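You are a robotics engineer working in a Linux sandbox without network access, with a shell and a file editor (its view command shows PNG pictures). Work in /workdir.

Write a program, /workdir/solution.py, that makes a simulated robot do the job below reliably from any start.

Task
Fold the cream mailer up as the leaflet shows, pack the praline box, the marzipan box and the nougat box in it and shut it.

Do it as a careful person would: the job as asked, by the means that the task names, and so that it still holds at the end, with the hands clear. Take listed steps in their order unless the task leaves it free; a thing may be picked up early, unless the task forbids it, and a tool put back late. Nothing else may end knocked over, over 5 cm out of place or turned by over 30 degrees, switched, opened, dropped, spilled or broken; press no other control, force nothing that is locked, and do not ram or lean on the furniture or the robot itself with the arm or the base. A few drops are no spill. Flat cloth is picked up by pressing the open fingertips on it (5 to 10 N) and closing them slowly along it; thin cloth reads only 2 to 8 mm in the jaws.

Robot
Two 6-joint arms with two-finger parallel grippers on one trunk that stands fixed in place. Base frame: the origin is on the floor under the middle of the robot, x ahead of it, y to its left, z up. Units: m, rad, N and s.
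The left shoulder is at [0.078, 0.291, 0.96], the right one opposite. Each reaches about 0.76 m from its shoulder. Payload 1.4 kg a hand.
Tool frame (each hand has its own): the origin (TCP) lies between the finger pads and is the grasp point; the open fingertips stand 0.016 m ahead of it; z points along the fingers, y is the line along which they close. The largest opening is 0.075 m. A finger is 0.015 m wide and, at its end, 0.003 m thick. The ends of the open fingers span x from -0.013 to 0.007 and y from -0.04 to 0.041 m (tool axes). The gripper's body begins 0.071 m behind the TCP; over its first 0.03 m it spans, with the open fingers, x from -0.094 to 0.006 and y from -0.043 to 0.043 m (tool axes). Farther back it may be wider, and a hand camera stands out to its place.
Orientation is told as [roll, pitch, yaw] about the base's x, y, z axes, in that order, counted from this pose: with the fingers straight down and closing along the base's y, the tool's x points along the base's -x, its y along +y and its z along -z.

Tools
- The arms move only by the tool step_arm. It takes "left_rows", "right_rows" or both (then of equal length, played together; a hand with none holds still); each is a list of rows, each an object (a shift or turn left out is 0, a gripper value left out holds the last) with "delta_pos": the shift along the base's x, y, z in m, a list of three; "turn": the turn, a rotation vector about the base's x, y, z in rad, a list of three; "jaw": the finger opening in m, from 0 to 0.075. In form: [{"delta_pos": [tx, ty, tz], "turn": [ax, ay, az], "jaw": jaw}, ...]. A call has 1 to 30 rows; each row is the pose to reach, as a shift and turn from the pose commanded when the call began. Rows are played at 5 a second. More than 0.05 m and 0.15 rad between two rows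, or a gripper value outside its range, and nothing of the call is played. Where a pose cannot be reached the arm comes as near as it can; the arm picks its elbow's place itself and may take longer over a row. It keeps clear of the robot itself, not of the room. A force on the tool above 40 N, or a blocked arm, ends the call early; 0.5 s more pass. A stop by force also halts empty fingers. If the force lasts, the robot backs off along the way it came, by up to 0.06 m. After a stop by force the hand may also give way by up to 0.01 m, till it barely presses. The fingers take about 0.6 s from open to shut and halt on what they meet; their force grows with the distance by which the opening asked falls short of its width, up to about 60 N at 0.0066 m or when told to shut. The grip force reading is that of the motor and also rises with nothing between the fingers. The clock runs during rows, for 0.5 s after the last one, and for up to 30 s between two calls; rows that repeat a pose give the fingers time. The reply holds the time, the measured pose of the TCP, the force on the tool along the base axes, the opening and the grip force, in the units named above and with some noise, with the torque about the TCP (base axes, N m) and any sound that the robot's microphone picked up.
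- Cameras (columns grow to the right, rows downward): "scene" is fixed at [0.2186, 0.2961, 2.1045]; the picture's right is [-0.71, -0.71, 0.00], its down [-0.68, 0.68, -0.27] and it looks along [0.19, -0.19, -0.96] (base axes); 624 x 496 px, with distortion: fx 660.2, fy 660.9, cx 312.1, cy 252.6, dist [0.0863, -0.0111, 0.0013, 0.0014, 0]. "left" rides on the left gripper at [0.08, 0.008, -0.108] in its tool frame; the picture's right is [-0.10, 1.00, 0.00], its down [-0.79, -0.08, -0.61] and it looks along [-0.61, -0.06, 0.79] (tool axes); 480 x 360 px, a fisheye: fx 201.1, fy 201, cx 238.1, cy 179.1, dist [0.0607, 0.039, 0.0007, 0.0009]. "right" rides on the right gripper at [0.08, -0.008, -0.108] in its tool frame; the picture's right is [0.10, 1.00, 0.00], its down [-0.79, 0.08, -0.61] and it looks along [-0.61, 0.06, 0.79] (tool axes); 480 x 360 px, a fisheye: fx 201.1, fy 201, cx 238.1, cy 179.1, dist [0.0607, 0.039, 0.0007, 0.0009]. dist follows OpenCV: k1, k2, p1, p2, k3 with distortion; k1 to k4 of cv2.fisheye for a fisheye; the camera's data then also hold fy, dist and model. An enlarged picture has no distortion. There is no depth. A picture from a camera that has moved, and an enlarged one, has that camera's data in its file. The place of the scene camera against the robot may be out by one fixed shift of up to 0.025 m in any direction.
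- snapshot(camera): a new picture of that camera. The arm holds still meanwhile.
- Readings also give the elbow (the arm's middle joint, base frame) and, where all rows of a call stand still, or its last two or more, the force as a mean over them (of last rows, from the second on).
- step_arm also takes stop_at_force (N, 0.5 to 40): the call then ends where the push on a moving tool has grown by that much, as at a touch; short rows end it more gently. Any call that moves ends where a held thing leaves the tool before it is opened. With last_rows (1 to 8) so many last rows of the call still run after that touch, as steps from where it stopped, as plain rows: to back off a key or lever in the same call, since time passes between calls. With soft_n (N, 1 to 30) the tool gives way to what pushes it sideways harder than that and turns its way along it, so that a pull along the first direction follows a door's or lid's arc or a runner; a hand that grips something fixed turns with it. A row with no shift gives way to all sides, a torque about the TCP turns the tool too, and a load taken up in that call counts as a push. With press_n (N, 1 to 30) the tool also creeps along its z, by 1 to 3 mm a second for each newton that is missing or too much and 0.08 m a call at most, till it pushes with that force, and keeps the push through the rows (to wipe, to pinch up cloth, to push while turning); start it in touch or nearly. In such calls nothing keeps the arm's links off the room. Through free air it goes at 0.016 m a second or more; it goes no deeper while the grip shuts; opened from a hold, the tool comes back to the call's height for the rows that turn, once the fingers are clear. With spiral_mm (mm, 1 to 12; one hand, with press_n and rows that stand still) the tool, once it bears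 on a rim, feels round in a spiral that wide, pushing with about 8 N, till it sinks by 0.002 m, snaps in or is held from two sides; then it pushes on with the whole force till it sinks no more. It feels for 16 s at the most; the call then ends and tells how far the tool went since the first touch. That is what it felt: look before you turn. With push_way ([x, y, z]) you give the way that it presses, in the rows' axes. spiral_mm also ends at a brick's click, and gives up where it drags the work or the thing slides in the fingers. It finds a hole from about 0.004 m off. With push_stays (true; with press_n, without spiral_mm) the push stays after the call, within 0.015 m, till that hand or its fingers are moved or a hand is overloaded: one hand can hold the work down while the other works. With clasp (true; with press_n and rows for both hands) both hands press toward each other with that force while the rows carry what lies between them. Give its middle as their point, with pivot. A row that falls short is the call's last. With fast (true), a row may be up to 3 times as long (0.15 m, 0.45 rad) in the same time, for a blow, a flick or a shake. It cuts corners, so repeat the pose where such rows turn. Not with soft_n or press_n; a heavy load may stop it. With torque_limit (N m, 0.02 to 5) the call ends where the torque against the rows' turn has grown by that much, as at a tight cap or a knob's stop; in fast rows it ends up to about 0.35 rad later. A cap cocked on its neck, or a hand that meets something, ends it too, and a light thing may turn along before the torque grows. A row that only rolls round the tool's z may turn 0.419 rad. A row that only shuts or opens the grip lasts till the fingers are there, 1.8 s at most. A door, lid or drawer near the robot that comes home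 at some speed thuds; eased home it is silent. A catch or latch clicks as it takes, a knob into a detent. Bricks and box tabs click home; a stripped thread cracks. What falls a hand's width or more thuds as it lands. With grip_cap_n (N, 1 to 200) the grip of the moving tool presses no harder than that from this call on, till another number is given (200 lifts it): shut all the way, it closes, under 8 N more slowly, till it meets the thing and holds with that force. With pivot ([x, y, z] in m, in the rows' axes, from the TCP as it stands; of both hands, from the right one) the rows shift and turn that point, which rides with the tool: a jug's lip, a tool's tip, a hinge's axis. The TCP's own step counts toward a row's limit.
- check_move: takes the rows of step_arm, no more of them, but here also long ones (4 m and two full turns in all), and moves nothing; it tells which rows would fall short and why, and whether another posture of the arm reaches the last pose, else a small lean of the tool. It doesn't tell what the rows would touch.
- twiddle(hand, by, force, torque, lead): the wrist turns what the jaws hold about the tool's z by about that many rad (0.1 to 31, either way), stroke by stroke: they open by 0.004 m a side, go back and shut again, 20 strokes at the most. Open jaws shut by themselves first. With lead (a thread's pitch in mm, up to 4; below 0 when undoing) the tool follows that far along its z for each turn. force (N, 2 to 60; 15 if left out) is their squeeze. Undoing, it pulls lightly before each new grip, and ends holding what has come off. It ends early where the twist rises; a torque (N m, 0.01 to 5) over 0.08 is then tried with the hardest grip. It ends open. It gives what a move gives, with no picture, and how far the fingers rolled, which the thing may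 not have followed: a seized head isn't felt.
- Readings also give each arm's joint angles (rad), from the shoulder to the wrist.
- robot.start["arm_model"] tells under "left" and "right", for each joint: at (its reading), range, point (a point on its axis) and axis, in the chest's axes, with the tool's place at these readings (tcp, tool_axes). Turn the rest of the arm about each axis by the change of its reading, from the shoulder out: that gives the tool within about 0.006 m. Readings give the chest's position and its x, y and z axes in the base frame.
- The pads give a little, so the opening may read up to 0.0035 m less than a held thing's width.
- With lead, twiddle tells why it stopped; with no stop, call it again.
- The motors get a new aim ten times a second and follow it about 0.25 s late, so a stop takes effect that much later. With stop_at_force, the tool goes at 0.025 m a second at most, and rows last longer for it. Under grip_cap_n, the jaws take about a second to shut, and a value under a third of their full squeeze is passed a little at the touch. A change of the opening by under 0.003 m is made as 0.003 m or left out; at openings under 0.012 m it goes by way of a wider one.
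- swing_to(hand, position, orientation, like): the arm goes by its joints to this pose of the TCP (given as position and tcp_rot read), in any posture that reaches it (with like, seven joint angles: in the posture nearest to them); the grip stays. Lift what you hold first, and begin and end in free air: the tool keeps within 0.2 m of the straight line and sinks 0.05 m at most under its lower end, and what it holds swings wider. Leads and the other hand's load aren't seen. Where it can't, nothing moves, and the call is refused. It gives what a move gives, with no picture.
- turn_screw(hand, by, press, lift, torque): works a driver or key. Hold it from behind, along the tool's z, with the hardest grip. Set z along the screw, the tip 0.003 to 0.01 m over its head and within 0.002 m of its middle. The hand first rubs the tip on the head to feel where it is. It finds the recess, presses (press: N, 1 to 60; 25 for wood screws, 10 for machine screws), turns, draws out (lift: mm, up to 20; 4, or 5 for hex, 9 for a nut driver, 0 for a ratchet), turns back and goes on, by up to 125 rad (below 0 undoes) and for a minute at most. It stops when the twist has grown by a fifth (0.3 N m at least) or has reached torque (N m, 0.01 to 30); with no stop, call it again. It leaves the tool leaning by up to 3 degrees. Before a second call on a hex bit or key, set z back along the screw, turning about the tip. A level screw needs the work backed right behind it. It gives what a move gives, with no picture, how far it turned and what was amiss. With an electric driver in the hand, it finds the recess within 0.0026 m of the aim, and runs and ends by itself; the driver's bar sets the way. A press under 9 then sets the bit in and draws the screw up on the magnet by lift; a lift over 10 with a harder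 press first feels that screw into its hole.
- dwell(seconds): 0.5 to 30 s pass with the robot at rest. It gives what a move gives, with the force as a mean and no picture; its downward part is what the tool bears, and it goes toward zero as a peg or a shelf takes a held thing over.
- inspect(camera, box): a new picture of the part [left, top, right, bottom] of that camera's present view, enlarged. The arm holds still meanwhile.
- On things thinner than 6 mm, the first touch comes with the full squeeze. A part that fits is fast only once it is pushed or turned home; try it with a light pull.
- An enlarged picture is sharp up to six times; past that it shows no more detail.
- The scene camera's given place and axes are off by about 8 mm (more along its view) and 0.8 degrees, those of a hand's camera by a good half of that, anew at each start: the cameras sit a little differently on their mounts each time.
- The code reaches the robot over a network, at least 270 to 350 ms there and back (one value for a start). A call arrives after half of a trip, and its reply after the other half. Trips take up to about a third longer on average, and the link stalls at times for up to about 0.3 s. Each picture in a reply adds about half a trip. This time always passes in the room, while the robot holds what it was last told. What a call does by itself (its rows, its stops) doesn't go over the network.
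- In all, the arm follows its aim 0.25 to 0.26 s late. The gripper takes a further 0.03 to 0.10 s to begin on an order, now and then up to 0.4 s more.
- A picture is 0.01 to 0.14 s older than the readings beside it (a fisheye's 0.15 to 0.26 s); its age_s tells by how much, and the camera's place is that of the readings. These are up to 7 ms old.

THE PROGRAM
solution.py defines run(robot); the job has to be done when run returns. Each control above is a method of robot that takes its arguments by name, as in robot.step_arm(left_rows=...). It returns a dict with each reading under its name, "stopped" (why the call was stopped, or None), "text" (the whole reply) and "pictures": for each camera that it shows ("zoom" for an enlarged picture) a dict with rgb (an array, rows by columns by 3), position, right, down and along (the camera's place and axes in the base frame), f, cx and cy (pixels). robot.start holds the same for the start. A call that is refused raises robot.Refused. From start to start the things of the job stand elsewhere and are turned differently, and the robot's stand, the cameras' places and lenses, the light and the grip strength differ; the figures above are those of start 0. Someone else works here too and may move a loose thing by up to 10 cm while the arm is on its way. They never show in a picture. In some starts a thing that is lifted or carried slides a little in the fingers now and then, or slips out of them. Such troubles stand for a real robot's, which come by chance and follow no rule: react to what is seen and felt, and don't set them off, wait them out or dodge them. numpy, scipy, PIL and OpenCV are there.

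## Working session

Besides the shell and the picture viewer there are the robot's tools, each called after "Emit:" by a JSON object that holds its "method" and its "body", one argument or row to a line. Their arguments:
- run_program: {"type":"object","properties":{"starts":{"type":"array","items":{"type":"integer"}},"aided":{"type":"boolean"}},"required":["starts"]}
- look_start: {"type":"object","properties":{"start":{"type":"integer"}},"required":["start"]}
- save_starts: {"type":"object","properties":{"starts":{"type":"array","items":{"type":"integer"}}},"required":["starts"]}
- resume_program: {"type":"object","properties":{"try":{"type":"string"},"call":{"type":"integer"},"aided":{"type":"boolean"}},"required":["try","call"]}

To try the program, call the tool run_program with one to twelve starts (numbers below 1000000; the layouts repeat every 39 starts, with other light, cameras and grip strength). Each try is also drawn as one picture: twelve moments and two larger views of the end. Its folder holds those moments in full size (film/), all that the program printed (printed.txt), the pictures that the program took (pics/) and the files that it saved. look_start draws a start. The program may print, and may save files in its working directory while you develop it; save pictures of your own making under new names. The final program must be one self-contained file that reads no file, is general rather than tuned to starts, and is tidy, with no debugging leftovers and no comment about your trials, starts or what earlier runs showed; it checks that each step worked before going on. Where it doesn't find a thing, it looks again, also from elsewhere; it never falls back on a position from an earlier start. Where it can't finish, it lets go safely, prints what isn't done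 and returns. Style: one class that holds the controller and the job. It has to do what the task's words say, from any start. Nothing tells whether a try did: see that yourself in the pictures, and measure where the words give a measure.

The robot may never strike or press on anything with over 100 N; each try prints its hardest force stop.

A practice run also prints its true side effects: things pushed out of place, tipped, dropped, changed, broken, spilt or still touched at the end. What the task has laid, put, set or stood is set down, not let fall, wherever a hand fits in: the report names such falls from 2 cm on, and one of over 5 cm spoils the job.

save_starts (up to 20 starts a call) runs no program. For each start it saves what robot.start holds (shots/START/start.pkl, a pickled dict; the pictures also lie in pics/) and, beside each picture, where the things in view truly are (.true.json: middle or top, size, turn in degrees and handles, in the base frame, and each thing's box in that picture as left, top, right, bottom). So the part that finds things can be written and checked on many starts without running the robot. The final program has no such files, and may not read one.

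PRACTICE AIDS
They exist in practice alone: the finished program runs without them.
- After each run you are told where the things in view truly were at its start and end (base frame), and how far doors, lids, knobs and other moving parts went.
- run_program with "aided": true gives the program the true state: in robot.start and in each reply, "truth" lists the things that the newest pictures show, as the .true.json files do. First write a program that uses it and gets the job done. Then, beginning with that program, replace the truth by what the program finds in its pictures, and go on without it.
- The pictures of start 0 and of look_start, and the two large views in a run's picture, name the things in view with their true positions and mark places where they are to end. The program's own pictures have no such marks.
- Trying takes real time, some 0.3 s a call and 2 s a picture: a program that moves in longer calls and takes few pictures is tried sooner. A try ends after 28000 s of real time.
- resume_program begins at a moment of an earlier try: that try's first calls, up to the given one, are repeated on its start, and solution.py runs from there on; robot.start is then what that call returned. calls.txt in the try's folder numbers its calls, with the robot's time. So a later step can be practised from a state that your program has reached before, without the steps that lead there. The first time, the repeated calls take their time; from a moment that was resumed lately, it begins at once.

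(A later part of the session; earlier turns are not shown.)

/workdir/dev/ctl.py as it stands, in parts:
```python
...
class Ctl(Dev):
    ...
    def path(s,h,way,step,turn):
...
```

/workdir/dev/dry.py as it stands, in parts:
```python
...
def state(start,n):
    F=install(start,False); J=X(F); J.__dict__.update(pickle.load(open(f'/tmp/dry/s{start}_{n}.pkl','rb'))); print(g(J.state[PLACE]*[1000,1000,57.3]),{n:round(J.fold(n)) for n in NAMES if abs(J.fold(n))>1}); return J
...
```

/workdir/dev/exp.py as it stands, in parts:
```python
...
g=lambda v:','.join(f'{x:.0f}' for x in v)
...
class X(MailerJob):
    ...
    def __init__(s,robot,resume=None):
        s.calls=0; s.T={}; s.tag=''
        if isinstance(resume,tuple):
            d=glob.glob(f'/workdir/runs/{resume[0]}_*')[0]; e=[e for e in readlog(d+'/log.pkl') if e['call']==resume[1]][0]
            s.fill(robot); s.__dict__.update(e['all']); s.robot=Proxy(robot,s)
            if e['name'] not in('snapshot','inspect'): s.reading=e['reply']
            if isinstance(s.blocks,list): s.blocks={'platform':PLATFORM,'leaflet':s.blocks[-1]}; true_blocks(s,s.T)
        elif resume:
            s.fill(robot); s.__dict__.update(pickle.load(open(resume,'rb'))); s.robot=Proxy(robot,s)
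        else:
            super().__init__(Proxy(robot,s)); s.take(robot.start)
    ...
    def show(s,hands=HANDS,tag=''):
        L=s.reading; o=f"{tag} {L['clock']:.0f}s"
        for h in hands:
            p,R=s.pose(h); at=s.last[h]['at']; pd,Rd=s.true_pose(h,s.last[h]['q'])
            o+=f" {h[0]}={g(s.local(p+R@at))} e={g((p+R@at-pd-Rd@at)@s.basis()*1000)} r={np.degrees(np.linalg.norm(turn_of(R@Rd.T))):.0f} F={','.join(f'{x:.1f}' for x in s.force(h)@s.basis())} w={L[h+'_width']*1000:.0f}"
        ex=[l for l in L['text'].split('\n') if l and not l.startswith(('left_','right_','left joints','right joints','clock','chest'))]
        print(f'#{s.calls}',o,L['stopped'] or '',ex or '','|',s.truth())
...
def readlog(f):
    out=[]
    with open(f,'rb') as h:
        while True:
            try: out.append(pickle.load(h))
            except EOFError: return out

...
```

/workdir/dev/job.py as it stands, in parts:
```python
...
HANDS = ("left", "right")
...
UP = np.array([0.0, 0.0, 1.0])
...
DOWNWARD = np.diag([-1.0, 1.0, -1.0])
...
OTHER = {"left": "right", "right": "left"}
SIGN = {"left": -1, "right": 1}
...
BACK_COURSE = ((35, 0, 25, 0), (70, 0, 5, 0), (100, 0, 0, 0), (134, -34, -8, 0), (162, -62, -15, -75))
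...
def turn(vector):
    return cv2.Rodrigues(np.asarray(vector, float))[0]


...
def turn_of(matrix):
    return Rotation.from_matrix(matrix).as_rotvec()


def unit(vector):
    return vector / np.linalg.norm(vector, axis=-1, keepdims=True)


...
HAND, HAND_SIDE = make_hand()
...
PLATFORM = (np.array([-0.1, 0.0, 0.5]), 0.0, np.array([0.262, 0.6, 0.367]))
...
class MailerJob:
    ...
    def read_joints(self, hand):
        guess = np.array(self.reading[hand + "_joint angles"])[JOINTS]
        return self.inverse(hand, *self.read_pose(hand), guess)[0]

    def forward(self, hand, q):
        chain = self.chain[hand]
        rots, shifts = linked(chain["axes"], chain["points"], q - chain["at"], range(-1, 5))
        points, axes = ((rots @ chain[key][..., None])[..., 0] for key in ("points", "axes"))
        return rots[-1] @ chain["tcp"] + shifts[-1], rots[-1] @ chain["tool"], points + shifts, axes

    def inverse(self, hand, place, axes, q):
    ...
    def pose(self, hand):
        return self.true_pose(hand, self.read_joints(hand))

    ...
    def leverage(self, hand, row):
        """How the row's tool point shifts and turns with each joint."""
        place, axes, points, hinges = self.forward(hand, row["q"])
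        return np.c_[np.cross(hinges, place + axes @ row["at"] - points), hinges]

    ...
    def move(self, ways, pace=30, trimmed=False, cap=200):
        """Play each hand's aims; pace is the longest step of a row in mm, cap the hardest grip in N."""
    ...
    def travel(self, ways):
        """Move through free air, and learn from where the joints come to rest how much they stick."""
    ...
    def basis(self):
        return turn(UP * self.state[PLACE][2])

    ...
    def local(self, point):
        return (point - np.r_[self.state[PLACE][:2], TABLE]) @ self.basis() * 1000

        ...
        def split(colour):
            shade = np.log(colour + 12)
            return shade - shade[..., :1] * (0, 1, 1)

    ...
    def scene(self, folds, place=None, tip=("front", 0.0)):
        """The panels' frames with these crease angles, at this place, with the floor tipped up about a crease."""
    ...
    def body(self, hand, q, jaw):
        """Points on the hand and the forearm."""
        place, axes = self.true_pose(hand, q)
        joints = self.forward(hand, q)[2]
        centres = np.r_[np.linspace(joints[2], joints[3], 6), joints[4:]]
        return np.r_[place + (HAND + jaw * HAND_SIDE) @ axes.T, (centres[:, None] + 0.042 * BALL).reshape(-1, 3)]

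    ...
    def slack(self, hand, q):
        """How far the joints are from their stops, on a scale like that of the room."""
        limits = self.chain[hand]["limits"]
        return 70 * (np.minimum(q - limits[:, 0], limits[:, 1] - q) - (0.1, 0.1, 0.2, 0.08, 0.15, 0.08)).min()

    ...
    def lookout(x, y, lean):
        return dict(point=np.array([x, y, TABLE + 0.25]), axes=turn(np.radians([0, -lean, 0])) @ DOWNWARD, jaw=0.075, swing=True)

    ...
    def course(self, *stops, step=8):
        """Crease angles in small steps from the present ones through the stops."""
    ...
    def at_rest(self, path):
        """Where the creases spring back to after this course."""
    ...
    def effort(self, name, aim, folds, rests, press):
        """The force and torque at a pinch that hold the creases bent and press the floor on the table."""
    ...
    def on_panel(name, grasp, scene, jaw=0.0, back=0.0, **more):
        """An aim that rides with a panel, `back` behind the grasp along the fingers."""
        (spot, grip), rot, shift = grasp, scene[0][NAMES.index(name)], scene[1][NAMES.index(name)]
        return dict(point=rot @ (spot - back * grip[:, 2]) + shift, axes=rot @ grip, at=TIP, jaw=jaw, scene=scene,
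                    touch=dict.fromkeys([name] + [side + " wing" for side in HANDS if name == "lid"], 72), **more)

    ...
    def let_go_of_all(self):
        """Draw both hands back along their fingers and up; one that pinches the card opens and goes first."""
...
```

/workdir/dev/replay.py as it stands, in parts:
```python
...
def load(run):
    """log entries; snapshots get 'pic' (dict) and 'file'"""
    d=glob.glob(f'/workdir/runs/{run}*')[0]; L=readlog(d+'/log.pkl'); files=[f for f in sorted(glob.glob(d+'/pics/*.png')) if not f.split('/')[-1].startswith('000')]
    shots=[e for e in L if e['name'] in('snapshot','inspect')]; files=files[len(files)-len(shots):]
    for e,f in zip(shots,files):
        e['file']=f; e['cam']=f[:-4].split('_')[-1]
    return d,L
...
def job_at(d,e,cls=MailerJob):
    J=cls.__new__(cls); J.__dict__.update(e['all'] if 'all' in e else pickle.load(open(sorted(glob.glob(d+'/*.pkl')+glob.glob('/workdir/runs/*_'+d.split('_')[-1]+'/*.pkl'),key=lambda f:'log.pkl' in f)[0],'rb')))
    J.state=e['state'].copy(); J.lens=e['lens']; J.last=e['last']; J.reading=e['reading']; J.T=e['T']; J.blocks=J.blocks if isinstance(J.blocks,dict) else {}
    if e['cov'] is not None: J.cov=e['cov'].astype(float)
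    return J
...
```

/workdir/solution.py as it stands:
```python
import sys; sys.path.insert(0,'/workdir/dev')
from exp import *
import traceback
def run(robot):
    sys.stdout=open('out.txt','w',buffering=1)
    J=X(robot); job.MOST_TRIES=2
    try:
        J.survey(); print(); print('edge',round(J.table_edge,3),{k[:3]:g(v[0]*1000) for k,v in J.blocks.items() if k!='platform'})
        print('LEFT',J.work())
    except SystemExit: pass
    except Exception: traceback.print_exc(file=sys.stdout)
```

```bash
cd /workdir; for s in 5 19 0 12; do echo "--- $s"; cut -c1-230 runs/056_start$s/out.txt | grep -v "^  File\|^    "; done
```

```text
--- 5
blank 0.24 325,220,140 blank 0.33 335,210,140 Traceback (most recent call last):
job.Setback: the left hand fell short
--- 19
blank 0.69 465,-20,-60 blank 0.71 465,-20,-60 left 6 seat 1.0 0.12/0.44 0.24/0.91 0.28/0.93 0.18/0.91 0.43/0.95 0.17/0.91 0.26/0.90 
blank 0.71 465,-20,-60 blank 0.44 460,-15,-64 right 6 seat 1.0 0.49/0.91 0.45/0.88 0.39/0.92 0.20/0.93 0.29/0.86 0.25/0.87 
0.26/0.90 pra 0.58/0.23 mar 0.98/0.62 nou 0.84/0.77 pra 0.47/0.19 mar 0.64/0.67 nou 0.83/0.82 pra 0.49/0.35 mar 0.98/0.53 nou 0.80/0.78 #45 lr fit88 438,0,-62 e-6,4,1

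edge 0.28 {'lea': '854,30,720', 'mar': '528,-339,738', 'nou': '499,-261,738', 'pra': '549,-403,739', 'boa': '524,-332,725'}
== #45 95s raising the wing
Setback in raising the wing: the right hand fell short.
#58 lr fit89 438,0,-62 e-6,4,1
== #58 128s raising the wing
Setback in raising the wing: the left hand fell short.
#70 lr fit88 438,0,-62 e-6,5,1
LEFT raising the wing
--- 0
blank 0.48 495,205,-96 blank 0.4 490,205,-96 left 6 seat 0.97 0.21/0.98 0.20/0.98 0.18/0.99 0.01/0.94 0.40/0.97 0.02/0.95 
blank 0.4 490,205,-96 blank 0.36 490,205,-96 right 6 seat 1.0 0.09/0.83 0.53/0.98 0.35/0.98 0.15/0.97 0.30/0.99 0.19/0.95 
0.20/0.98 pra 0.47/0.43 mar 0.99/0.79 nou 0.85/0.84 #41 lr fit98 488,235,-97 e-11,-0,-0

edge 0.28 {'lea': '861,179,720', 'pra': '455,-244,739', 'mar': '517,-203,738', 'nou': '582,-161,738', 'boa': '518,-203,725'}
== #41 93s raising the wing
#50 rl fit98 384,204,-105 e-11,-1,0
wing [ 16.8 -43.6  88.4] [ 16.1 -61.2  77.4] hold [-50. 181.   4.] 15.620499351813299
#54 r fit96 384,204,-105 e-11,-1,0
Setback in raising the wing: stopped in row 4 (right hand): the arm was blocked (hand on something outside); the commanded pose is now the measured one.
#66 lr fit97 385,204,-105 e-11,-1,1
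== #66 176s raising the wing
wing [ 16.8 -43.6  88.4] [ 16.1 -61.2  77.4] hold [-50. 181.   4.] 15.620499351813299
#70 r fit96 385,204,-105 e-12,-1,0
Setback in raising the wing: stopped in row 4 (right hand): the arm was blocked (hand on something outside); the commanded pose is now the measured one.
#82 lr fit98 385,204,-105 e-11,-1,1
LEFT raising the wing
--- 12
blank 0.72 405,155,-84 blank 0.71 405,155,-84 left 6 seat 0.81 0.10/0.92 0.54/0.95 0.45/0.98 0.15/0.96 0.41/0.97 0.14/0.87 
blank 0.71 405,155,-84 blank 0.42 405,160,-84 right 6 seat 1.0 0.08/0.95 0.63/0.95 0.47/0.98 0.11/0.95 0.41/0.92 0.21/0.91 
0.43/0.90 pra 0.34/0.67 mar 0.85/0.60 nou 0.89/0.81 #41 lr fit92 421,167,-84 e-6,4,0

edge 0.284 {'lea': '855,233,720', 'pra': '617,-87,739', 'mar': '600,-162,738', 'nou': '583,-239,738', 'boa': '600,-163,725'}
== #41 89s raising the wing
#50 lr fit92 379,191,-102 e-6,3,1
#59 lr fit94 369,198,-110 e-6,3,0
wing [ 17.2 -24.1  95.5] [ 16.8 -43.6  88.4] hold [-50. 181.   4.] 10.000000000000012
#63 r fit99 369,198,-110 e-4,-0,0
#65 peak 12 185s r=126,180,14 e=-5,-1,-0 r=1 F=-7.6,0.3,0.0 w=29   | 369,198,-110 RLW=9
#66 peak 27 187s r=122,180,27 e=-5,-1,1 r=1 F=-7.7,0.3,-2.0 w=29   | 369,198,-110 RLW=23
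#67 peak 36 189s r=118,180,34 e=-1,-1,-4 r=1 F=-7.7,0.5,-5.1 w=29   | 369,198,-110 RLW=34
#68 peak 36 190s r=118,180,34 e=5,-2,-10 r=1 F=-6.3,-0.5,-1.9 w=29   | 369,198,-110 RLW=34
#69 peak 38 192s r=117,180,35 e=4,-1,-9 r=1 F=-8.0,0.2,-4.2 w=29   | 369,198,-110 RLW=35
#70 peak 61 194s r=103,180,50 e=-9,-1,4 r=1 F=-8.6,1.0,-7.4 w=29   | 369,198,-110 RLW=58
#73 r fit94 369,198,-110 e-5,1,0 RLW23-1
#75 peak 92 207s r=79,184,45 e=1,3,1 r=0 F=-1.9,-0.2,-0.1 w=32   | 369,198,-110 RLW=90
#81 lr fit91 369,198,-110 e-5,3,1 RLW46-3
== #81 226s raising the back wall
back 162.0 [113.6 171.3   0. ] [-1.  -0.3  0. ] [-60. -42.   4.]
#85 r fit93 368,199,-110 e-6,1,1 RLW46+1
Setback in raising the back wall: stopped in row 27 (left hand): the force on the tool passed its limit at 40 N (the readings are from after the stop); the commanded pose is now the measured one.
#98 lr fit87 348,202,-118 e-5,3,0 BW19-1? RLW33-1
== #98 280s raising the wing
Setback in raising the wing: the hands find no place where they can work on the mailer.
#102 lr fit90 348,202,-118 e-5,2,0 BW19-1? RLW33-2
LEFT raising the wing
```

```bash
cd /workdir; cat dev/log.py; python3 - <<'E'
import sys; sys.path.insert(0,'/workdir/dev')
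from exp import *
for run in ('056_start5','056_start19'):
    L=readlog(f'runs/{run}/log.pkl')
    for e in L:
        t=e['reply'].get('text','')
        if 'out of reach' in t or e['reply'].get('stopped'):
            print(run,e['call'],[l for l in t.split('\n') if not l.startswith(('left_','right_','left joints','right joints','clock','chest'))])
            for h in HANDS: print('  ',h,'sent',g(e['sent'][h][0]*1000),'read',g(np.array(e['reply'][h+'_position'])*1000),np.round(e['reply'][h+'_joint angles'],2).tolist(),'want',np.round(e['last'][h]['q'],2).tolist())
E
```

```text
import sys; sys.path.insert(0,'/workdir/dev')
from replay import *
# usage: log.py run first last [l|r|lr] [q]
d,L=load(sys.argv[1]); a,b=int(sys.argv[2]),int(sys.argv[3]); ims=[]; hands=[h for h in HANDS if h[0] in (sys.argv[4] if len(sys.argv)>4 else 'lr')]
for e in L:
    if not a<=e['call']<=b: continue
    J=job_at(d,e,X); J.fresh=set(e['T'])
    if e['name']=='step_arm':
        J.reading=dict(J.reading,**e['reply']); o=''
        for h in hands:
            p,R=J.pose(h); q=J.read_joints(h); qs=J.inverse(h,*e['sent'][h],q)[0]; at=e['last'][h]['at']; pd,Rd=J.true_pose(h,e['last'][h]['q'])
            Lv=J.leverage(h,dict(q=q,at=at)); F=np.linalg.lstsq(Lv[:,:3]/np.sqrt(STIFFNESS)[:,None],(qs-q)*np.sqrt(STIFFNESS),rcond=None)[0]@J.basis()
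            o+=f" {h[0]}={g(J.local(p+R@at))} e={g((p+R@at-pd-Rd@at)@J.basis()*1000)} F={g(F)} ft={g(-np.array(J.reading[h+'_ft_force'])@J.basis())} w={J.reading[h+'_width']*1000:.0f}"
            if 'q' in sys.argv: o+=f" q={g(q*100)} d={g((qs-q)*1000)}"
        print(e['call'],o,'STOP' if e['reply']['stopped'] else '',J.truth() if 'n' not in sys.argv else '')
    elif e['name']=='snapshot' and e['cam'] in HANDS:
        v=J.make_view(e['cam'],picture(e)); ims.append(overlay(J,v,2,title=str(e['call'])))
    elif e['name']=='inspect': ims.append(np.ascontiguousarray(picture(e)['rgb'])); cv2.putText(ims[-1],str(e['call']),(4,14),0,.5,(255,255,0),1,cv2.LINE_AA)
if ims: sheet(ims,min(3,len(ims)),560)
056_start5 12 ["left hand out of reach, approached as far as the arm can: row 9 (row 9: the arm would meet the robot's body; short by 0.004 m and 0.105 rad)"]
   left sent 240,183,856 read 226,243,851 [0.28, -0.38, 0.0, 2.65, 0.59, 1.44, -0.28] want [0.55, -0.27, 2.56, 0.61, 1.77, 1.13]
   right sent 295,-401,988 read 298,-400,986 [-0.34, 0.11, 0.0, 1.69, 1.35, 1.57, -0.34] want [-0.34, 0.11, 1.69, 1.35, 1.57, -0.34]
056_start19 48 ['right hand out of reach, approached as far as the arm can: row 1 (row 1: the arm would meet the other arm; short by 0.016 m and 0.0 rad)']
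   left sent 382,87,724 read 391,83,768 [0.57, 0.83, 0.0, 1.52, 0.76, 1.54, 0.0] want [0.57, 0.9, 1.52, 0.69, 1.55, 0.0]
   right sent 500,-49,711 read 521,-38,772 [0.53, 1.08, 0.0, 1.02, 0.72, 1.6, -0.02] want [0.53, 1.14, 1.04, 0.62, 1.59, -0.02]
056_start19 49 ['left hand out of reach, approached as far as the arm can: row 3 (row 3: the arm would meet the other arm; short by 0.007 m and 0.017 rad)']
   left sent 389,81,742 read 390,83,770 [0.57, 0.83, 0.0, 1.51, 0.78, 1.54, 0.0] want [0.57, 0.9, 1.52, 0.69, 1.55, 0.0]
   right sent 521,-38,772 read 521,-38,772 [0.53, 1.08, 0.0, 1.02, 0.72, 1.6, -0.02] want [0.53, 1.08, 1.02, 0.72, 1.6, -0.02]
056_start19 50 ['left hand out of reach, approached as far as the arm can: row 1 (row 1: the arm would meet the other arm; short by 0.012 m and 0.017 rad)']
   left sent 393,79,790 read 390,83,770 [0.57, 0.83, 0.0, 1.51, 0.78, 1.54, 0.0] want [0.57, 0.81, 1.49, 0.81, 1.55, 0.0]
   right sent 521,-38,772 read 521,-38,772 [0.53, 1.08, 0.0, 1.02, 0.72, 1.6, -0.02] want [0.53, 1.08, 1.02, 0.72, 1.6, -0.02]
056_start19 51 ['left hand out of reach, approached as far as the arm can: row 1 (row 1: the arm would meet the other arm; short by 0.019 m and 0.017 rad)']
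   left sent 392,79,850 read 390,83,770 [0.57, 0.83, 0.0, 1.51, 0.78, 1.54, 0.0] want [0.57, 0.72, 1.4, 1.0, 1.55, 0.0]
   right sent 521,-38,772 read 521,-38,772 [0.53, 1.08, 0.0, 1.02, 0.72, 1.6, -0.02] want [0.53, 1.08, 1.02, 0.72, 1.6, -0.02]
056_start19 54 ['right hand out of reach, approached as far as the arm can: row 1 (row 1: the arm would meet the other arm; short by 0.018 m and 0.017 rad)']
   left sent 390,83,770 read 389,83,770 [0.57, 0.83, 0.0, 1.51, 0.78, 1.54, 0.0] want [0.57, 0.83, 1.51, 0.78, 1.54, 0.0]
   right sent 512,-44,887 read 508,-45,806 [0.53, 0.97, 0.0, 1.08, 0.77, 1.6, -0.02] want [0.53, 0.92, 0.91, 0.99, 1.6, -0.02]
056_start19 60 ['left hand out of reach, approached as far as the arm can: row 15 (row 15: the arm would meet the other arm; short by 0.003 m and 0.017 rad)']
   left sent 389,82,773 read 391,84,778 [0.57, 0.81, 0.0, 1.5, 0.8, 1.54, -0.0] want [0.57, 0.82, 1.49, 0.8, 1.55, 0.0]
   right sent 524,-36,774 read 523,-36,788 [0.53, 1.04, 0.0, 1.03, 0.72, 1.6, -0.04] want [0.53, 1.07, 1.01, 0.72, 1.59, -0.02]
056_start19 62 ['left hand out of reach, approached as far as the arm can: row 1 (row 1: the arm would meet the other arm; short by 0.018 m and 0.017 rad)']
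   left sent 394,83,832 read 391,84,779 [0.57, 0.81, 0.0, 1.5, 0.8, 1.54, -0.0] want [0.57, 0.74, 1.44, 0.94, 1.54, -0.01]
   right sent 524,-36,774 read 523,-36,788 [0.53, 1.04, 0.0, 1.03, 0.72, 1.6, -0.04] want [0.53, 1.07, 1.01, 0.72, 1.59, -0.02]
056_start19 63 ['left hand out of reach, approached as far as the arm can: row 1 (row 1: the arm would meet the other arm; short by 0.02 m and 0.017 rad)']
   left sent 394,84,892 read 391,84,778 [0.57, 0.81, 0.0, 1.5, 0.8, 1.54, -0.0] want [0.57, 0.67, 1.31, 1.14, 1.54, -0.01]
   right sent 524,-36,774 read 523,-36,788 [0.53, 1.04, 0.0, 1.03, 0.72, 1.6, -0.04] want [0.53, 1.07, 1.01, 0.72, 1.59, -0.02]
056_start19 65 ['right hand out of reach, approached as far as the arm can: row 4 (row 4: the arm would meet the other arm; short by 0.007 m and 0.0 rad)']
   left sent 391,84,778 read 390,84,779 [0.57, 0.81, 0.0, 1.5, 0.8, 1.55, -0.0] want [0.57, 0.81, 1.5, 0.8, 1.54, -0.01]
   right sent 508,-45,822 read 512,-43,814 [0.53, 0.96, 0.0, 1.08, 0.76, 1.6, -0.04] want [0.53, 0.95, 1.07, 0.78, 1.59, -0.02]
056_start19 66 ['right hand out of reach, approached as far as the arm can: row 1 (row 1: the arm would meet the other arm; short by 0.024 m and 0.035 rad)']
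   left sent 391,84,778 read 390,84,779 [0.57, 0.81, 0.0, 1.5, 0.8, 1.55, -0.0] want [0.57, 0.81, 1.5, 0.8, 1.54, -0.01]
   right sent 517,-42,893 read 512,-43,814 [0.53, 0.96, 0.0, 1.08, 0.76, 1.6, -0.04] want [0.52, 0.91, 0.89, 0.99, 1.59, -0.03]
```

```bash
cd /workdir; python3 dev/log.py 056_start12 82 91 lr q n 2>&1 | cut -c1-260;  python3 dev/log.py 056_start0 53 57 lr q n 2>&1 | cut -c1-260
```

```text
82  l=-60,-43,55 e=0,-1,1 F=-0,0,0 ft=1,-0,1 w=0 q=-20,16,270,-19,128,111 d=5,-5,3,-10,7,7 r=168,52,204 e=-0,-0,1 F=2,0,2 ft=1,-0,0 w=75 q=60,27,186,39,115,72 d=-5,-14,9,-9,-9,-8  
83  l=-63,-47,-0 e=-3,-5,-4 F=-0,-2,-7 ft=1,-3,-4 w=0 q=-21,47,273,-51,130,110 d=3,22,16,97,77,-21 r=168,52,204 e=0,-0,1 F=2,0,2 ft=2,-0,-0 w=75 q=60,27,186,39,115,72 d=-5,-14,9,-9,-9,-8  
84  l=-63,-47,-0 e=-3,-5,-4 F=-0,-2,-7 ft=0,-3,-5 w=0 q=-21,47,273,-51,131,110 d=1,23,16,96,73,-22 r=134,182,56 e=-1,-1,-1 F=1,0,-0 ft=-2,4,-1 w=30 q=35,112,116,49,78,70 d=-8,14,-9,6,-12,-2  
86  l=-64,-46,-0 e=-3,-5,-4 F=-0,-2,-7 ft=1,-3,-6 w=0 q=-21,47,273,-51,131,110 d=1,23,16,96,73,-22 r=102,171,30 e=0,0,1 F=-3,0,-2 ft=-3,3,-1 w=30 q=42,123,101,52,85,78 d=6,18,-9,-15,9,10  
87  l=-64,-46,-0 e=-3,-5,-4 F=-0,-2,-7 ft=0,-3,-5 w=0 q=-21,47,273,-51,131,110 d=1,23,16,96,74,-21 r=100,172,27 e=-2,1,-1 F=-1,-0,-2 ft=-2,1,-2 w=2 q=42,124,101,50,85,78 d=4,14,-7,-2,5,5  
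88  l=-64,-40,5 e=-3,1,1 F=-0,-1,-11 ft=-1,-1,-1 w=0 q=-20,45,273,-52,129,111 d=-2,36,15,109,87,-30 r=115,95,114 e=2,32,-4 F=1,-9,-1 ft=-0,-0,-0 w=2 q=57,66,223,-102,95,19 d=130,-49,142,-8,59,-248 STOP 
89  l=-64,-41,5 e=-0,-1,-0 F=0,1,-1 ft=1,0,-1 w=0 q=-21,45,273,-52,130,111 d=1,2,-0,-7,-4,1 r=116,95,113 e=1,-0,-1 F=-0,-0,0 ft=-1,1,-1 w=30 q=57,66,223,-102,95,19 d=1,-2,-1,0,0,0  
90  l=-65,-42,4 e=-1,-2,-1 F=0,1,-0 ft=1,-0,-0 w=0 q=-21,45,273,-51,130,111 d=2,0,-0,-9,-7,3 r=159,91,122 e=1,-3,-5 F=7,-0,5 ft=2,-2,2 w=30 q=49,55,237,-102,86,14 d=-6,-27,17,-26,8,2  
91  l=-64,-42,4 e=-1,-3,-1 F=0,1,-0 ft=-0,0,-1 w=0 q=-21,45,273,-51,130,111 d=2,1,1,-13,-8,3 r=160,92,184 e=1,-2,-3 F=3,0,3 ft=0,1,2 w=30 q=49,32,234,-76,86,14 d=-5,-21,-9,-4,5,7  
53  l=-51,180,3 e=-2,-1,-1 F=-0,-0,-16 ft=0,-3,-16 w=0 q=9,126,83,88,139,44 d=2,98,60,8,91,-13 r=140,181,24 e=0,-1,-1 F=-1,1,-2 ft=-4,2,-0 w=28 q=66,109,107,52,181,89 d=5,15,-9,4,10,4  
55  l=-52,181,3 e=-2,-1,-1 F=-0,-0,-16 ft=0,-2,-17 w=0 q=9,126,83,88,139,44 d=1,96,64,6,90,-14 r=129,176,3 e=-4,-5,3 F=-9,2,-7 ft=-11,2,-7 w=29 q=68,115,103,50,180,90 d=33,30,-15,-113,-78,36  
56  l=-50,182,9 e=0,0,5 F=-0,0,-18 ft=-0,3,-1 w=0 q=9,124,84,88,138,45 d=3,110,56,7,107,-18 r=136,175,9 e=5,-6,-5 F=-8,-0,4 ft=-0,0,-0 w=28 q=68,114,102,55,182,89 d=33,-47,-33,-153,-89,48 STOP 
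57  l=-50,182,8 e=-1,1,-0 F=0,-0,0 ft=1,-1,-1 w=0 q=9,125,83,88,138,45 d=0,-5,8,-0,-4,0 r=121,175,12 e=-2,1,1 F=0,-0,0 ft=1,-0,-0 w=28 q=68,114,102,54,182,89 d=1,2,-2,10,5,-1  
```

```bash
cd /workdir; ls runs/056_start12/film | head -30; tail -18 runs/056_start12/calls.txt | cut -c1-200 | head -8; python3 - <<'E'
import sys; sys.path.insert(0,'/workdir/dev')
from replay import *
d,L=load('056_start12'); e=[e for e in L if e['call']==88][0]; print(e['reply']['text'])
J=job_at(d,e,X); J.reading=dict(J.reading,**e['reply'])
B={h:J.body(h,J.read_joints(h),0.003) for h in HANDS}
dist,i=cKDTree(B['left']).query(B['right']); k=dist.argmin(); print(dist.min(),k,i[k],len(HAND),J.local(B['right'][k]))
for h in HANDS: print(h,J.forward(h,J.read_joints(h))[2].round(3).tolist())
print(PLATFORM)
E
sed -n 150,165p dev/job.py; grep -n "^BALL\|^PLATFORM\|^HAND\|^FROM_TIP" dev/job.py
```

```text
00_0s.png
01_21s.png
02_33s.png
03_52s.png
04_69s.png
05_98s.png
06_114s.png
07_143s.png
08_179s.png
09_211s.png
10_257s.png
11_296s.png
85 245.2 s snapshot
86 248.1 s step_arm
87 250.7 s step_arm
88 256.9 s step_arm
89 258.8 s step_arm
90 261.1 s step_arm
91 263.7 s step_arm
92 265.6 s step_arm
clock: 256.9
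left_position: [0.3436, 0.2736, 0.7433]
left_tcp_rot: [-0.552, 0.009, 1.241]
left_ft_force: [0.3, -0.7, 0.6]
left_wrist_torque: [-0.06, -0.04, -0.03]
left_width: 0.0
left_grip_force: 0.1
left_joint angles: [-0.206, 0.454, 0.0, 2.728, -0.524, 1.293, 1.107]
left_elbow: [0.1929, 0.3279, 1.1969]
right_position: [0.4118, 0.0489, 0.8455]
right_tcp_rot: [0.969, -1.138, 0.201]
right_ft_force: [0.1, -0.3, 0.3]
right_wrist_torque: [0.0, 0.18, -0.07]
right_width: 0.0021
right_grip_force: 51.0
right_joint angles: [0.571, 0.66, 0.0, 2.227, -1.021, 0.949, 0.187]
right_elbow: [0.2131, -0.2019, 1.169]
right joints allow a turn about the tool's z of: [1.745, -2.269]
chest position: [-0.0, -0.0, 0.9599]
chest axes: [[1.0, 0.0, 0.0], [0.0, 1.0, 0.0], [0.0, 0.0, 1.0]]
stops so far: 1, the hardest at 40 N
stopped in row 27 (left hand): the force on the tool passed its limit at 40 N (the readings are from after the stop); the commanded pose is now the measured one
0.18301844211989832 9 437 444 [116.6  89.2 109.7]
left [[0.06, 0.3, 0.919], [0.08, 0.304, 0.96], [0.193, 0.328, 1.197], [0.242, 0.338, 0.95], [0.31, 0.352, 0.903], [0.293, 0.338, 0.854]]
right [[0.06, -0.3, 0.919], [0.077, -0.289, 0.96], [0.213, -0.202, 1.168], [0.314, -0.137, 0.947], [0.383, -0.093, 0.963], [0.385, -0.067, 0.917]]
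(array([-0.1,  0. ,  0.5]), 0.0, array([0.3, 0.6, 0.4]))

def make_hand():
    """Points on the shut hand in its own axes, and the side to which each moves as the fingers open."""
    points = []
    for z in (16, 11, 5, -1, -8, -15, -23, -32, -42, -53):
        back = np.interp(z, (-54, -49, -40, -21, 16), (-96, -75, -57, -39, -7))
        thick = np.interp(z, (-64, -40, -11, 16), (24, 18.6, 6.6, 2))
        points += [(x, s * y, z, s) for x in np.linspace(back, 6.5, 3 + int(-back / 11)) for s in (1, -1) for y in (0, thick)]
    points += [(x, y, z, 0) for x in np.linspace(-96, 6, 8) for y in np.linspace(-46, 46, 7) for z in (-60, -72, -85)
               if z != -72 or abs(y) == 46 or x in (-96, 6)]
    points += [(-44 + 29 * cosd(a), 29 * sind(a), z, 0) for a in range(0, 360, 45) for z in range(-100, -170, -16)]
    points += [(x, 0, -125, 0) for x in range(-10, 70, 12)]
    points += [(85 + x, y, -115 + z, 0) for x, y, z in product((-18, 0, 18), (-22, 0, 22), (-18, 0, 18))]
    points = np.array(points)
    return points[:, :3] / 1000, np.outer(points[:, 3], (0, 0.5, 0))

10:HANDS = ("left", "right")
194:HAND, HAND_SIDE = make_hand()
195:FROM_TIP = np.r_[(TIP[2] - HAND[:, 2]) * 1000, np.full(200, 1e3)]
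196:BALL = unit(np.array([p for p in np.ndindex(3, 3, 3) if p.count(1) in (0, 2)]) - 1.0)
197:PLATFORM = (np.array([-0.1, 0.0, 0.5]), 0.0, np.array([0.262, 0.6, 0.367]))
```

View /workdir/runs/056_start12/film/10_257s.png

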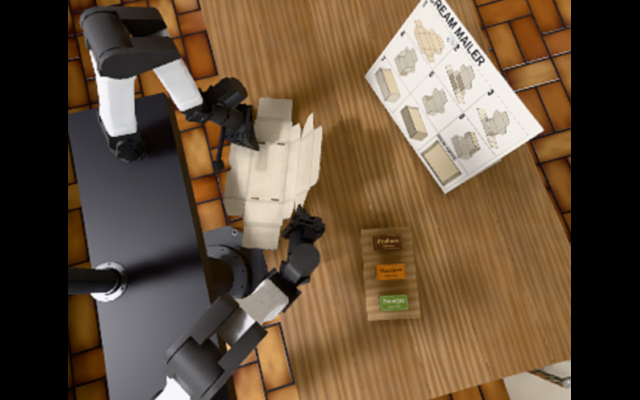

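```bash
cd /workdir; python3 - <<'E'
import sys; sys.path.insert(0,'/workdir/dev')
from replay import *
for run,call in (('056_start12',87),('053_start12',84),('040_start12',118)):
    d,L=load(run); e=[e for e in L if e['call']>=call and e['name']=='step_arm'][0]
    J=job_at(d,e,X); J.reading=dict(J.reading,**e['reply']); q=J.read_joints('left'); Lv=J.leverage('left',dict(q=q,at=np.zeros(3)))
    print(run,e['call'],q.round(2).tolist(),g(J.local(J.pose('left')[0])),'force per Nm of each joint',np.linalg.norm(np.linalg.inv(Lv)[:3],axis=0).round(1))
E
```

```text
056_start12 87 [-0.21, 0.47, 2.73, -0.51, 1.31, 1.1] -64,-54,14 force per Nm of each joint [4.6 6.2 4.1 6.7 2.  4.2]
053_start12 84 [-0.11, 0.52, 2.79, -0.57, 1.15, 1.21] -8,-57,16 force per Nm of each joint [5.  6.8 4.1 7.7 2.  5.1]
040_start12 119 [-0.01, 0.38, 2.75, -0.34, 1.47, 1.4] -28,-59,18 force per Nm of each joint [4.8 6.4 4.1 6.7 1.7 4.5]
```

```bash
cd /workdir; grep -n "raising the back" -A8 runs/053_start12/out.txt | cut -c1-200 | head -24;  python3 dev/log.py 053_start12 78 96 lr n 2>&1 | cut -c1-170; python3 dev/log.py 040_start12 116 126 lr n 2>&1 | cut -c1-170
```

```text
18:== #72 187s raising the back wall
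19-back 162.0 [113.6 171.3   0. ] [-1.  -0.3  0. ] [  0. -42.   4.]
20-#76 r fit93 357,196,-111 e-5,1,1 RLW49+1
21:Setback in raising the back wall: stopped in row 3 (left hand): the force on the tool passed its limit at 40 N (the readings are from after the stop); the commanded pose is now the measured one.
22-#97 lr fit84 323,222,-116 e-5,2,0 BW77+0? RBE-12-0 LBE-12-2? L-18-1 RLW15-1
23-== #97 254s creasing the front wall
24-#99 r fit82 323,222,-116 e-3,0,-0 BW77+0 RBE-12-0 LBE-12-2? L-18-0 RLW15+2
25-#107 l fit81 382,193,-88 e-4,2,0 tilt2 BW67+3 RBE-12-2 LBE-12-3 L-12-7 RLW19-2
26-crease [420. 200. -92.] 67.5 [-15. -72.   4.] [ -0.  -50.   86.6]
27-#112 peak 68 318s r=113,-109,185 e=-2,-15,-21 r=6 F=0.2,-0.3,4.5 w=2  ['stops so far: 1, the hardest at 40 N'] | 346,190,-88 tilt72 FW=72 BW=69 RBE=-12 LBE=-12 L=-21 RLW=19 TF=-10
28-#120 lr fit87 392,190,-87 e-4,3,0 FW26-2? BW69+1? RBE-12-0 LBE-12-1 L-17-2? RLW15-1
29:== #120 342s raising the back wall
30-back 162.0 [113.1 184.8   0. ] [-1.  -0.3  0. ] [ -0. -42.   4.]
31-#124 r fit80 392,190,-87 e-2,1,-0 FW26-2 BW69+1 RBE-12-0 LBE-12-1? L-17-1? RLW15+2
32-#137 peak 162,-62,-15,-75,-75 389s r=110,-6,95 e=-2,2,6 r=2 F=-3.4,2.1,-4.7 w=2  ['stops so far: 1, the hardest at 40 N'] | 393,190,-87 FW=26 BW=148 RBE=-31 LBE=-12? L=-47 RLW=-15
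33-#147 rl fit87 391,187,-91 e-4,3,0 FW26-2? BW77+1? RBE-14-1 LBE-14-1 L-25-2? RLW5-1
34-== #147 416s raising the front wall
35-front [0.3 1.  0. ] 76 118 hold [64. 16.  4.] [ 54.2 -16.4  82.4]
36-#151 l fit76 391,187,-91 e-4,1,-1 FW26-0 BW77-7 RBE-14-1 LBE-14-1? L-25-7 RLW5-1
37-#156 peak 76 445s l=-31,-79,55 e=-1,-11,4 r=2 F=-3.7,-3.2,21.7 w=33  ['stops so far: 1, the hardest at 40 N'] | 391,187,-91 FW=66 BW=77 RBE=-14 LBE=-14? L=-25 RLW=5
--
40:LEFT raising the back wall
78  l=-3,-51,2 e=-1,-8,-2 F=6,8,-23 ft=1,6,-22 w=0 r=99,174,29 e=-2,3,-0 F=-2,-0,-2 ft=-4,2,-2 w=2  
79  l=-3,-51,2 e=-1,-8,-2 F=6,8,-23 ft=1,6,-22 w=0 r=106,162,61 e=-1,3,4 F=-0,-3,2 ft=1,-6,1 w=2  
80  l=-3,-51,2 e=-1,-8,-2 F=6,8,-23 ft=1,6,-20 w=0 r=111,140,90 e=0,6,1 F=-1,-6,0 ft=0,-7,1 w=2  
81  l=-3,-50,2 e=-1,-8,-2 F=5,8,-23 ft=-0,6,-20 w=0 r=114,101,110 e=1,0,1 F=-1,-6,-2 ft=-0,-7,-2 w=2  
82  l=-3,-50,2 e=-1,-8,-2 F=5,8,-23 ft=0,5,-19 w=0 r=114,57,122 e=0,0,3 F=-3,-4,-6 ft=-4,-3,-5 w=2  
83  l=-4,-50,2 e=-2,-7,-2 F=5,8,-22 ft=1,5,-19 w=0 r=114,20,117 e=0,-1,4 F=-11,-2,-13 ft=-9,1,-11 w=2  
84  l=-5,-49,2 e=-3,-6,-2 F=5,8,-22 ft=1,4,-19 w=0 r=111,-0,101 e=-2,-4,2 F=-14,-1,-14 ft=-12,-1,-12 w=2  
85  l=-5,-49,2 e=-3,-6,-2 F=5,8,-22 ft=1,5,-18 w=0 r=111,-1,97 e=-2,-0,7 F=-14,-0,-15 ft=-13,1,-13 w=2  
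86  l=-5,-49,2 e=-3,-6,-2 F=5,8,-22 ft=2,5,-19 w=0 r=111,-4,91 e=-2,1,10 F=-19,-0,-19 ft=-16,1,-17 w=2  
87  l=-6,-43,8 e=-4,-1,4 F=7,10,-26 ft=1,1,-2 w=0 r=102,1,107 e=-11,7,32 F=-27,-0,-25 ft=1,0,-0 w=2 STOP 
88  l=-5,-47,6 e=1,-3,-2 F=0,0,0 ft=1,1,-1 w=0 r=102,1,107 e=-0,0,-0 F=0,-0,0 ft=-1,-1,-0 w=2  
89  l=-14,-74,39 e=1,-8,-7 F=-4,-6,11 ft=-2,-1,-1 w=0 r=101,1,107 e=-0,0,-0 F=0,-0,0 ft=-0,-1,-0 w=2  
90  l=-13,-73,99 e=1,-6,-6 F=-2,-2,6 ft=-0,-0,1 w=0 r=101,1,107 e=-0,0,-0 F=0,0,0 ft=-1,-1,-1 w=2  
91  l=-13,-72,100 e=1,-6,-6 F=-1,-2,6 ft=0,0,2 w=0 r=107,-1,95 e=5,-1,-13 F=1,-0,2 ft=-0,-0,1 w=30  
92  l=-14,-72,100 e=1,-6,-6 F=-1,-2,6 ft=-0,0,1 w=0 r=156,3,98 e=11,-6,-18 F=4,1,6 ft=2,0,2 w=30  
93  l=-14,-72,100 e=1,-6,-6 F=-1,-2,6 ft=0,-0,2 w=0 r=155,3,161 e=10,-6,-16 F=-2,1,3 ft=-0,0,2 w=30  
94  l=-132,-126,221 e=-1,-8,-8 F=-1,0,4 ft=-2,1,2 w=75 r=154,4,161 e=9,-5,-15 F=-2,1,3 ft=0,-1,3 w=30  
95  l=-132,-126,221 e=-1,-8,-8 F=-1,0,4 ft=-2,1,2 w=75 r=175,-15,212 e=8,-7,-17 F=3,2,6 ft=1,-0,2 w=75  
119  l=-29,-53,3 e=1,-10,-1 F=3,8,-28 ft=3,6,-23 w=0 r=117,73,97 e=3,-2,-4 F=-2,0,-1 ft=-4,0,-1 w=2  
120  l=-29,-53,3 e=1,-10,-1 F=3,8,-28 ft=0,6,-24 w=0 r=158,83,112 e=2,-2,-2 F=4,0,2 ft=2,-1,2 w=30  
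121  l=-29,-53,53 e=-0,0,0 F=-1,-2,5 ft=0,0,2 w=0 r=158,83,112 e=2,-2,-2 F=4,0,2 ft=1,-1,2 w=30  
122  l=-166,-96,119 e=1,-1,-1 F=-0,0,-0 ft=-3,1,0 w=74 r=158,83,112 e=2,-2,-2 F=3,0,2 ft=2,0,2 w=30  
123  l=-167,-96,119 e=0,-1,-1 F=-0,0,-0 ft=-3,0,-1 w=74 r=188,39,121 e=-1,0,1 F=1,0,3 ft=0,0,1 w=75  
```

```bash
cd /workdir; python3 - <<'E'
import sys; sys.path.insert(0,'/workdir/dev')
from exp import *
L=readlog(glob.glob('runs/028_*/log.pkl')[0]); n=0
for e in L:
    if e['name']=='check_move' and 'meet' in e['reply']['text'] and n<3:
        n+=1; print(e['reply'].keys(), e['reply']['text'][:700]); print()
S=pickle.load(open('shots/12/start.pkl','rb')); print(np.round(S['arm_model']['left']['range'],2).tolist())
E
cat dev/dry.py | head -70
```

```text
dict_keys(['stopped', 'text', 'right hand would fall short']) right hand would fall short: row 18, 19, 20, 21, 22, 23, 24, 25, 26, 27, 28, 29, 30 (row 18: the arm would meet the robot's body; short by 0.007 m and 0.0 rad; no clear posture reaches the last pose from here)

dict_keys(['stopped', 'text', 'right hand would fall short']) right hand would fall short: row 27, 28, 29, 30 (row 27: the arm would meet the robot's body; short by 0.012 m and 0.0 rad; no clear posture reaches the last pose from here)

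dict_keys(['stopped', 'text', 'right hand would fall short']) right hand would fall short: row 27, 28, 29, 30 (row 27: the arm would meet the robot's body; short by 0.011 m and 0.0 rad; no clear posture reaches the last pose from here)

[[-2.58, 3.02], [-1.54, 2.06], [0.0, 0.0], [0.03, 3.05], [-1.54, 1.54], [0.03, 3.11], [-2.06, 2.06]]
import sys, os, pickle, types, runpy
sys.path.insert(0,'/workdir/dev')
import exp, job
from exp import *
from scipy.spatial import cKDTree
from plot import Plot, save
def cloud(w):
    F=[]
    for z in np.r_[16:-30:-3,-30:-65:-6]:
        xs=np.interp(z,[-54,-49,-40,-21,16],[-96,-75,-57,-39,-7]); t=np.interp(z,[-64,-50,-40,-11,16],[24,22,18.6,6.6,2])
        for x in np.linspace(xs,6.5,max(3,int((6.5-xs)/5))):
            for s in(1,-1): F+=[(x,s*w/2,z),(x,s*(w/2+t),z)]
    B=[(x,y,z) for x in np.linspace(-96,6,14) for y in np.linspace(-43,43,12) for z in(-58,-72,-85) if z!=-72 or abs(y)>42 or x in(-96,6)]
    B+=[(-44+29*np.cos(a),29*np.sin(a),z) for a in np.arange(0,6.28,.3) for z in np.arange(-85,-200,-8)]
    B+=[(x,y,-125) for x in np.arange(-15,75,6) for y in(-7,7)]+[(85+x,y,-115+z) for x in(-16,0,16) for y in(-22,0,22) for z in(-16,0,16)]
    return np.array(F+B)/1000
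def panel_cloud(k):
    uv=np.stack(np.meshgrid(np.arange(-230,230,3.),np.arange(-130,290,3.)),-1).reshape(-1,2)/1000; uv=uv[covered(MASKS[k],uv)]; return np.c_[uv,0*uv[:,0]]
PC=[panel_cloud(k) for k in range(len(NAMES))]
def body(J,h,row):
    p,R=J.true_pose(h,row['q']); C=cloud(row['jaw']*1000); pts=J.forward(h,row['q'])[2]
    arm=np.concatenate([np.linspace(pts[i],pts[i+1],8) for i in(1,2,3)]); return p+C@R.T,C,arm
SHOTS=[]
def draw(J,title=''):
    rots,shifts=J.frames(); P=[Plot(-260,260,-10,300,400,gx=50,title=title+' u-z'),Plot(-220,300,-10,300,400,gx=50,title='v-z'),Plot(-260,260,-150,160,400,gx=50,title='u-v')]; ax=[[0,2],[1,2],[0,1]]
    for p,a in zip(P,ax):
        for k,n in enumerate(NAMES): p.line(J.local(np.c_[np.array(PANELS[n][3])/1000,np.zeros(len(PANELS[n][3]))]@rots[k].T+shifts[k])[:,a],6,True)
        for i,h in enumerate(HANDS):
            W,_,arm=body(J,h,J.last[h]); p.dots(J.local(W)[:,a],i,.6); p.line(J.local(arm)[:,a],i,t=2)
    SHOTS.extend(P); save(SHOTS[-15:],3)
class Fake:
    class Refused(Exception): pass
    def __init__(s,start): s.start=start; s.clock=0
    def reply(s):
        J=s.J; r=dict(clock=s.clock,stopped=None,text='')
        for h in HANDS:
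            q=J.last[h]['q']; p,R=J.forward(h,q)[:2]
            r.update({h+'_position':p,h+'_tcp_rot':Rotation.from_matrix(R@DOWNWARD).as_euler('xyz'),h+'_joint angles':np.insert(q,2,0),h+'_width':max(J.jaw[h],0.002),h+'_ft_force':np.zeros(3),h+'_wrist_torque':np.zeros(3),h+'_grip_force':0})
        return r
    def step_arm(s,**kw):
        for h in HANDS:
            rows=kw.get(h+'_rows')
            if rows:
                P=np.array([[0,0,0]]+[r['delta_pos'] for r in rows]); Q=Rotation.from_rotvec([[0,0,0]]+[r['turn'] for r in rows])
                a=np.linalg.norm(np.diff(P,axis=0),axis=1).max(); b=(Q[1:]*Q[:-1].inv()).magnitude().max(); n=len(rows)
                if a>0.048 or b>0.145: print('   !! ROW TOO LONG',h,round(a,3),round(b,3))
        s.clock+=n*.2+.85; return s.reply()
    def dwell(s,seconds): s.clock+=seconds; return s.reply()
EDGES=[300,216,256,170,192,162,288,310,276,162,240,308,284,162,240,208,288,162,292,284,232,208,162,280,296,228,162,162,162,228,308,292,240,162,310,208,200,248,260]
LEAF={}
def install(start,check=True):
    L=pickle.load(open('/workdir/dev/layouts.pkl','rb'))[start%39]; m=L['cream mailer']; st=pickle.load(open(f'/workdir/shots/{start%39}/start.pkl','rb')); F=Fake(st)
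    init=X.__init__
    def new(s,robot,resume=None):
        init(s,robot,resume); s.robot=F; F.J=s; s.dry=True; F.clock=0
        if not resume:
            s.state[PLACE]=*m['centre'][:2],np.radians(m['yaw']); s.T=dict(L); true_blocks(s,L); s.table_edge=EDGES[start%39]/1000
            s.blocks['leaflet']=(np.array([LEAF.get(start%39,EDGES[start%39]+450)/1000+.1,m['centre'][1]-.03,.72]),0.,np.array([.1,.2,.3]))
    X.__init__=new
    def snap(s,c): F.clock+=.6; return dict(hand=c)
    X.snap=snap; X.track=lambda s,*a,**k:1.0; X.seat_camera=X.track; X.zoom=X.use_truth=lambda s,*a,**k:None; X.search_blank=lambda s,v:(1.0,s.state[PLACE].copy())
    X.mark=lambda s,n:print(f'[{n}] {F.clock:.0f}s'); X.draw=draw; X.show=lambda s,*a:None
    move=X.move
    def checked(s,ways,pace=30,trimmed=False,cap=200):
        plans={h:s.plan(h,a,pace) for h,a in ways.items()}; n=max(map(len,plans.values())); worst={}; state=s.state.copy()
        def note(k,d,i):
            if d<worst.get(k,(1e9,))[0]: worst[k]=(d,i)
        for i in range(1,n):
            rows={h:plans[h][min(i,len(plans[h])-1)] if h in plans else s.last[h] for h in HANDS}
            for h in plans:
```

```bash
cd /workdir; cat > solution.py <<'E'
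import sys; sys.path.insert(0,'/workdir/dev')
from exp import *
import traceback, re
def probes(J,robot):
    rng=np.random.default_rng(1); out=[]
    def pose(h,lo,hi):
        while True:
            p=rng.uniform(lo,hi); w=p-J.chain[h]['points'][0]; az=np.arctan2(w[1],w[0]); d=rng.uniform(0,2*np.pi); lean=np.radians(rng.uniform(0,1)**1.5*80)
            R=turn(lean*np.array([np.cos(d),np.sin(d),0]))@turn(UP*(az+rng.uniform(-1.9,1.9)))@DOWNWARD
            q,m=J.inverse(h,p,R,J.chain[h]['rest'])
            if m<1e-4 and J.slack(h,q)>3: return p,R,q
    def rows(h,P): return [dict(delta_pos=(p-J.sent[h][0]).tolist(),turn=turn_of(R@J.sent[h][1].T).tolist()) for p,R in P]
    def line(h,p,R,q,d,n):
        Q=[]
        for i in range(n):
            q,m=J.inverse(h,p+d*i,R,q)
            if m>1e-4 or J.slack(h,q)<0: break
            Q.append(q)
        return Q
    def cloud(h,q):
        st=J.state.copy(); J.state[:]=0; P=J.body(h,q,0.03); J.state=st; return P
    n=0
    while n<260:
        a=HANDS[n%2]; b=OTHER[a]; pa,Ra,qa=pose(a,(.28,-.1,.73),(.55,.33,.9)); pb,Rb,qb=pose(b,pa+(-.2,-.3*SIGN[b]-.08,-.1),pa+(.2,-.3*SIGN[b]+.08,.12))
        if pb[2]<.72 or pb[0]<.28: continue
        Q=line(b,pb,Rb,qb,unit(pa-pb+rng.normal(0,.05,3))*.008,29)
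        if len(Q)<5: continue
        T=cKDTree(cloud(a,qa)); D=[T.query(cloud(b,q))[0].min() for q in (Q[0],Q[-1])]
        if D[0]<.075 or D[1]>.025: continue
        Q=Q[:1]+Q; n+=1
        try: r=robot.check_move(**{a+'_rows':rows(a,[(pa,Ra)]*len(Q)),b+'_rows':rows(b,[J.forward(b,q)[:2] for q in Q])})
        except robot.Refused as e: print(e); continue
        out.append(('arm',a,qa,b,Q,r['text']))
    n=0
    while n<300:
        b=HANDS[n%2]; pb,Rb,qb=pose(b,(.3,-.3*SIGN[b]-.3,.73),(.42,-.3*SIGN[b]+.3,1.0))
        Q=line(b,pb,Rb,qb,unit(np.array([-1,0,0])+rng.normal(0,.3,3))*.008,29)
        if len(Q)<10: continue
        Q=Q[:1]+Q; n+=1
        try: r=robot.check_move(**{b+'_rows':rows(b,[J.forward(b,q)[:2] for q in Q])})
        except robot.Refused as e: print(e); continue
        out.append(('body',None,None,b,Q,r['text']))
    pickle.dump((out,J.chain),open('probes.pkl','wb'))
def run(robot):
    sys.stdout=open('out.txt','w',buffering=1)
    J=X(robot,('056',87))
    try:
        _,grasp=J.held['right']; name='right wing'; ears=[s+' back ear' for s in HANDS]
        stops=[{"back": back, "lid": lid, name: wing} | dict.fromkeys(ears, min(ear, 0)) for back, lid, wing, ear in BACK_COURSE]
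        path=J.course(*stops,step=7); aims=[]
        for count,folds in enumerate(path,1):
            aim=J.on_panel(name,grasp,J.scene(folds),folds=folds)
            aims.append(dict(aim,load=J.effort(name,aim,folds,J.at_rest(path[:count]),5)-np.interp(folds["back"], (126, 136), (0, 12))*np.r_[UP,0,0,0]))
        try:
            for i in range(0,len(aims),2):
                J.move({'right':aims[i:i+2]},10); J.show(HANDS,g(aims[i:i+2][-1]['folds'].values())+' ff'+g(aims[i:i+2][-1]['load'][:3]@J.basis())+' ftl'+g(-np.array(J.reading['left_ft_force'])@J.basis()))
            J.move({'right':[dict(aims[-1],rows=20)]}); J.show(HANDS)
        except Setback as s: print(s)
        J.let_go_of_all()
        J.travel({h:[J.lookout(0.3,-0.5*SIGN[h],0)] for h in HANDS}); J.move({h:[dict(jaw=0.03,rows=4)] for h in HANDS})
        probes(J,robot)
    except SystemExit: pass
    except Exception: traceback.print_exc(file=sys.stdout)
E
ls -d runs/056_*; sed -i "s#glob.glob(f'/workdir/runs/{resume\[0\]}_\*')\[0\]#glob.glob(f'/workdir/runs/{resume[0]}*')[0]#" dev/exp.py; sed -i "s/('056',87)/('056_start12',87)/" solution.py; grep -n "glob.glob" dev/exp.py | cut -c1-120
```

```text
runs/056_start0
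runs/056_start12
runs/056_start19
runs/056_start5
23:            d=glob.glob(f'/workdir/runs/{resume[0]}*')[0]; e=[e for e in readlog(d+'/log.pkl') if e['call']==resume[1
```

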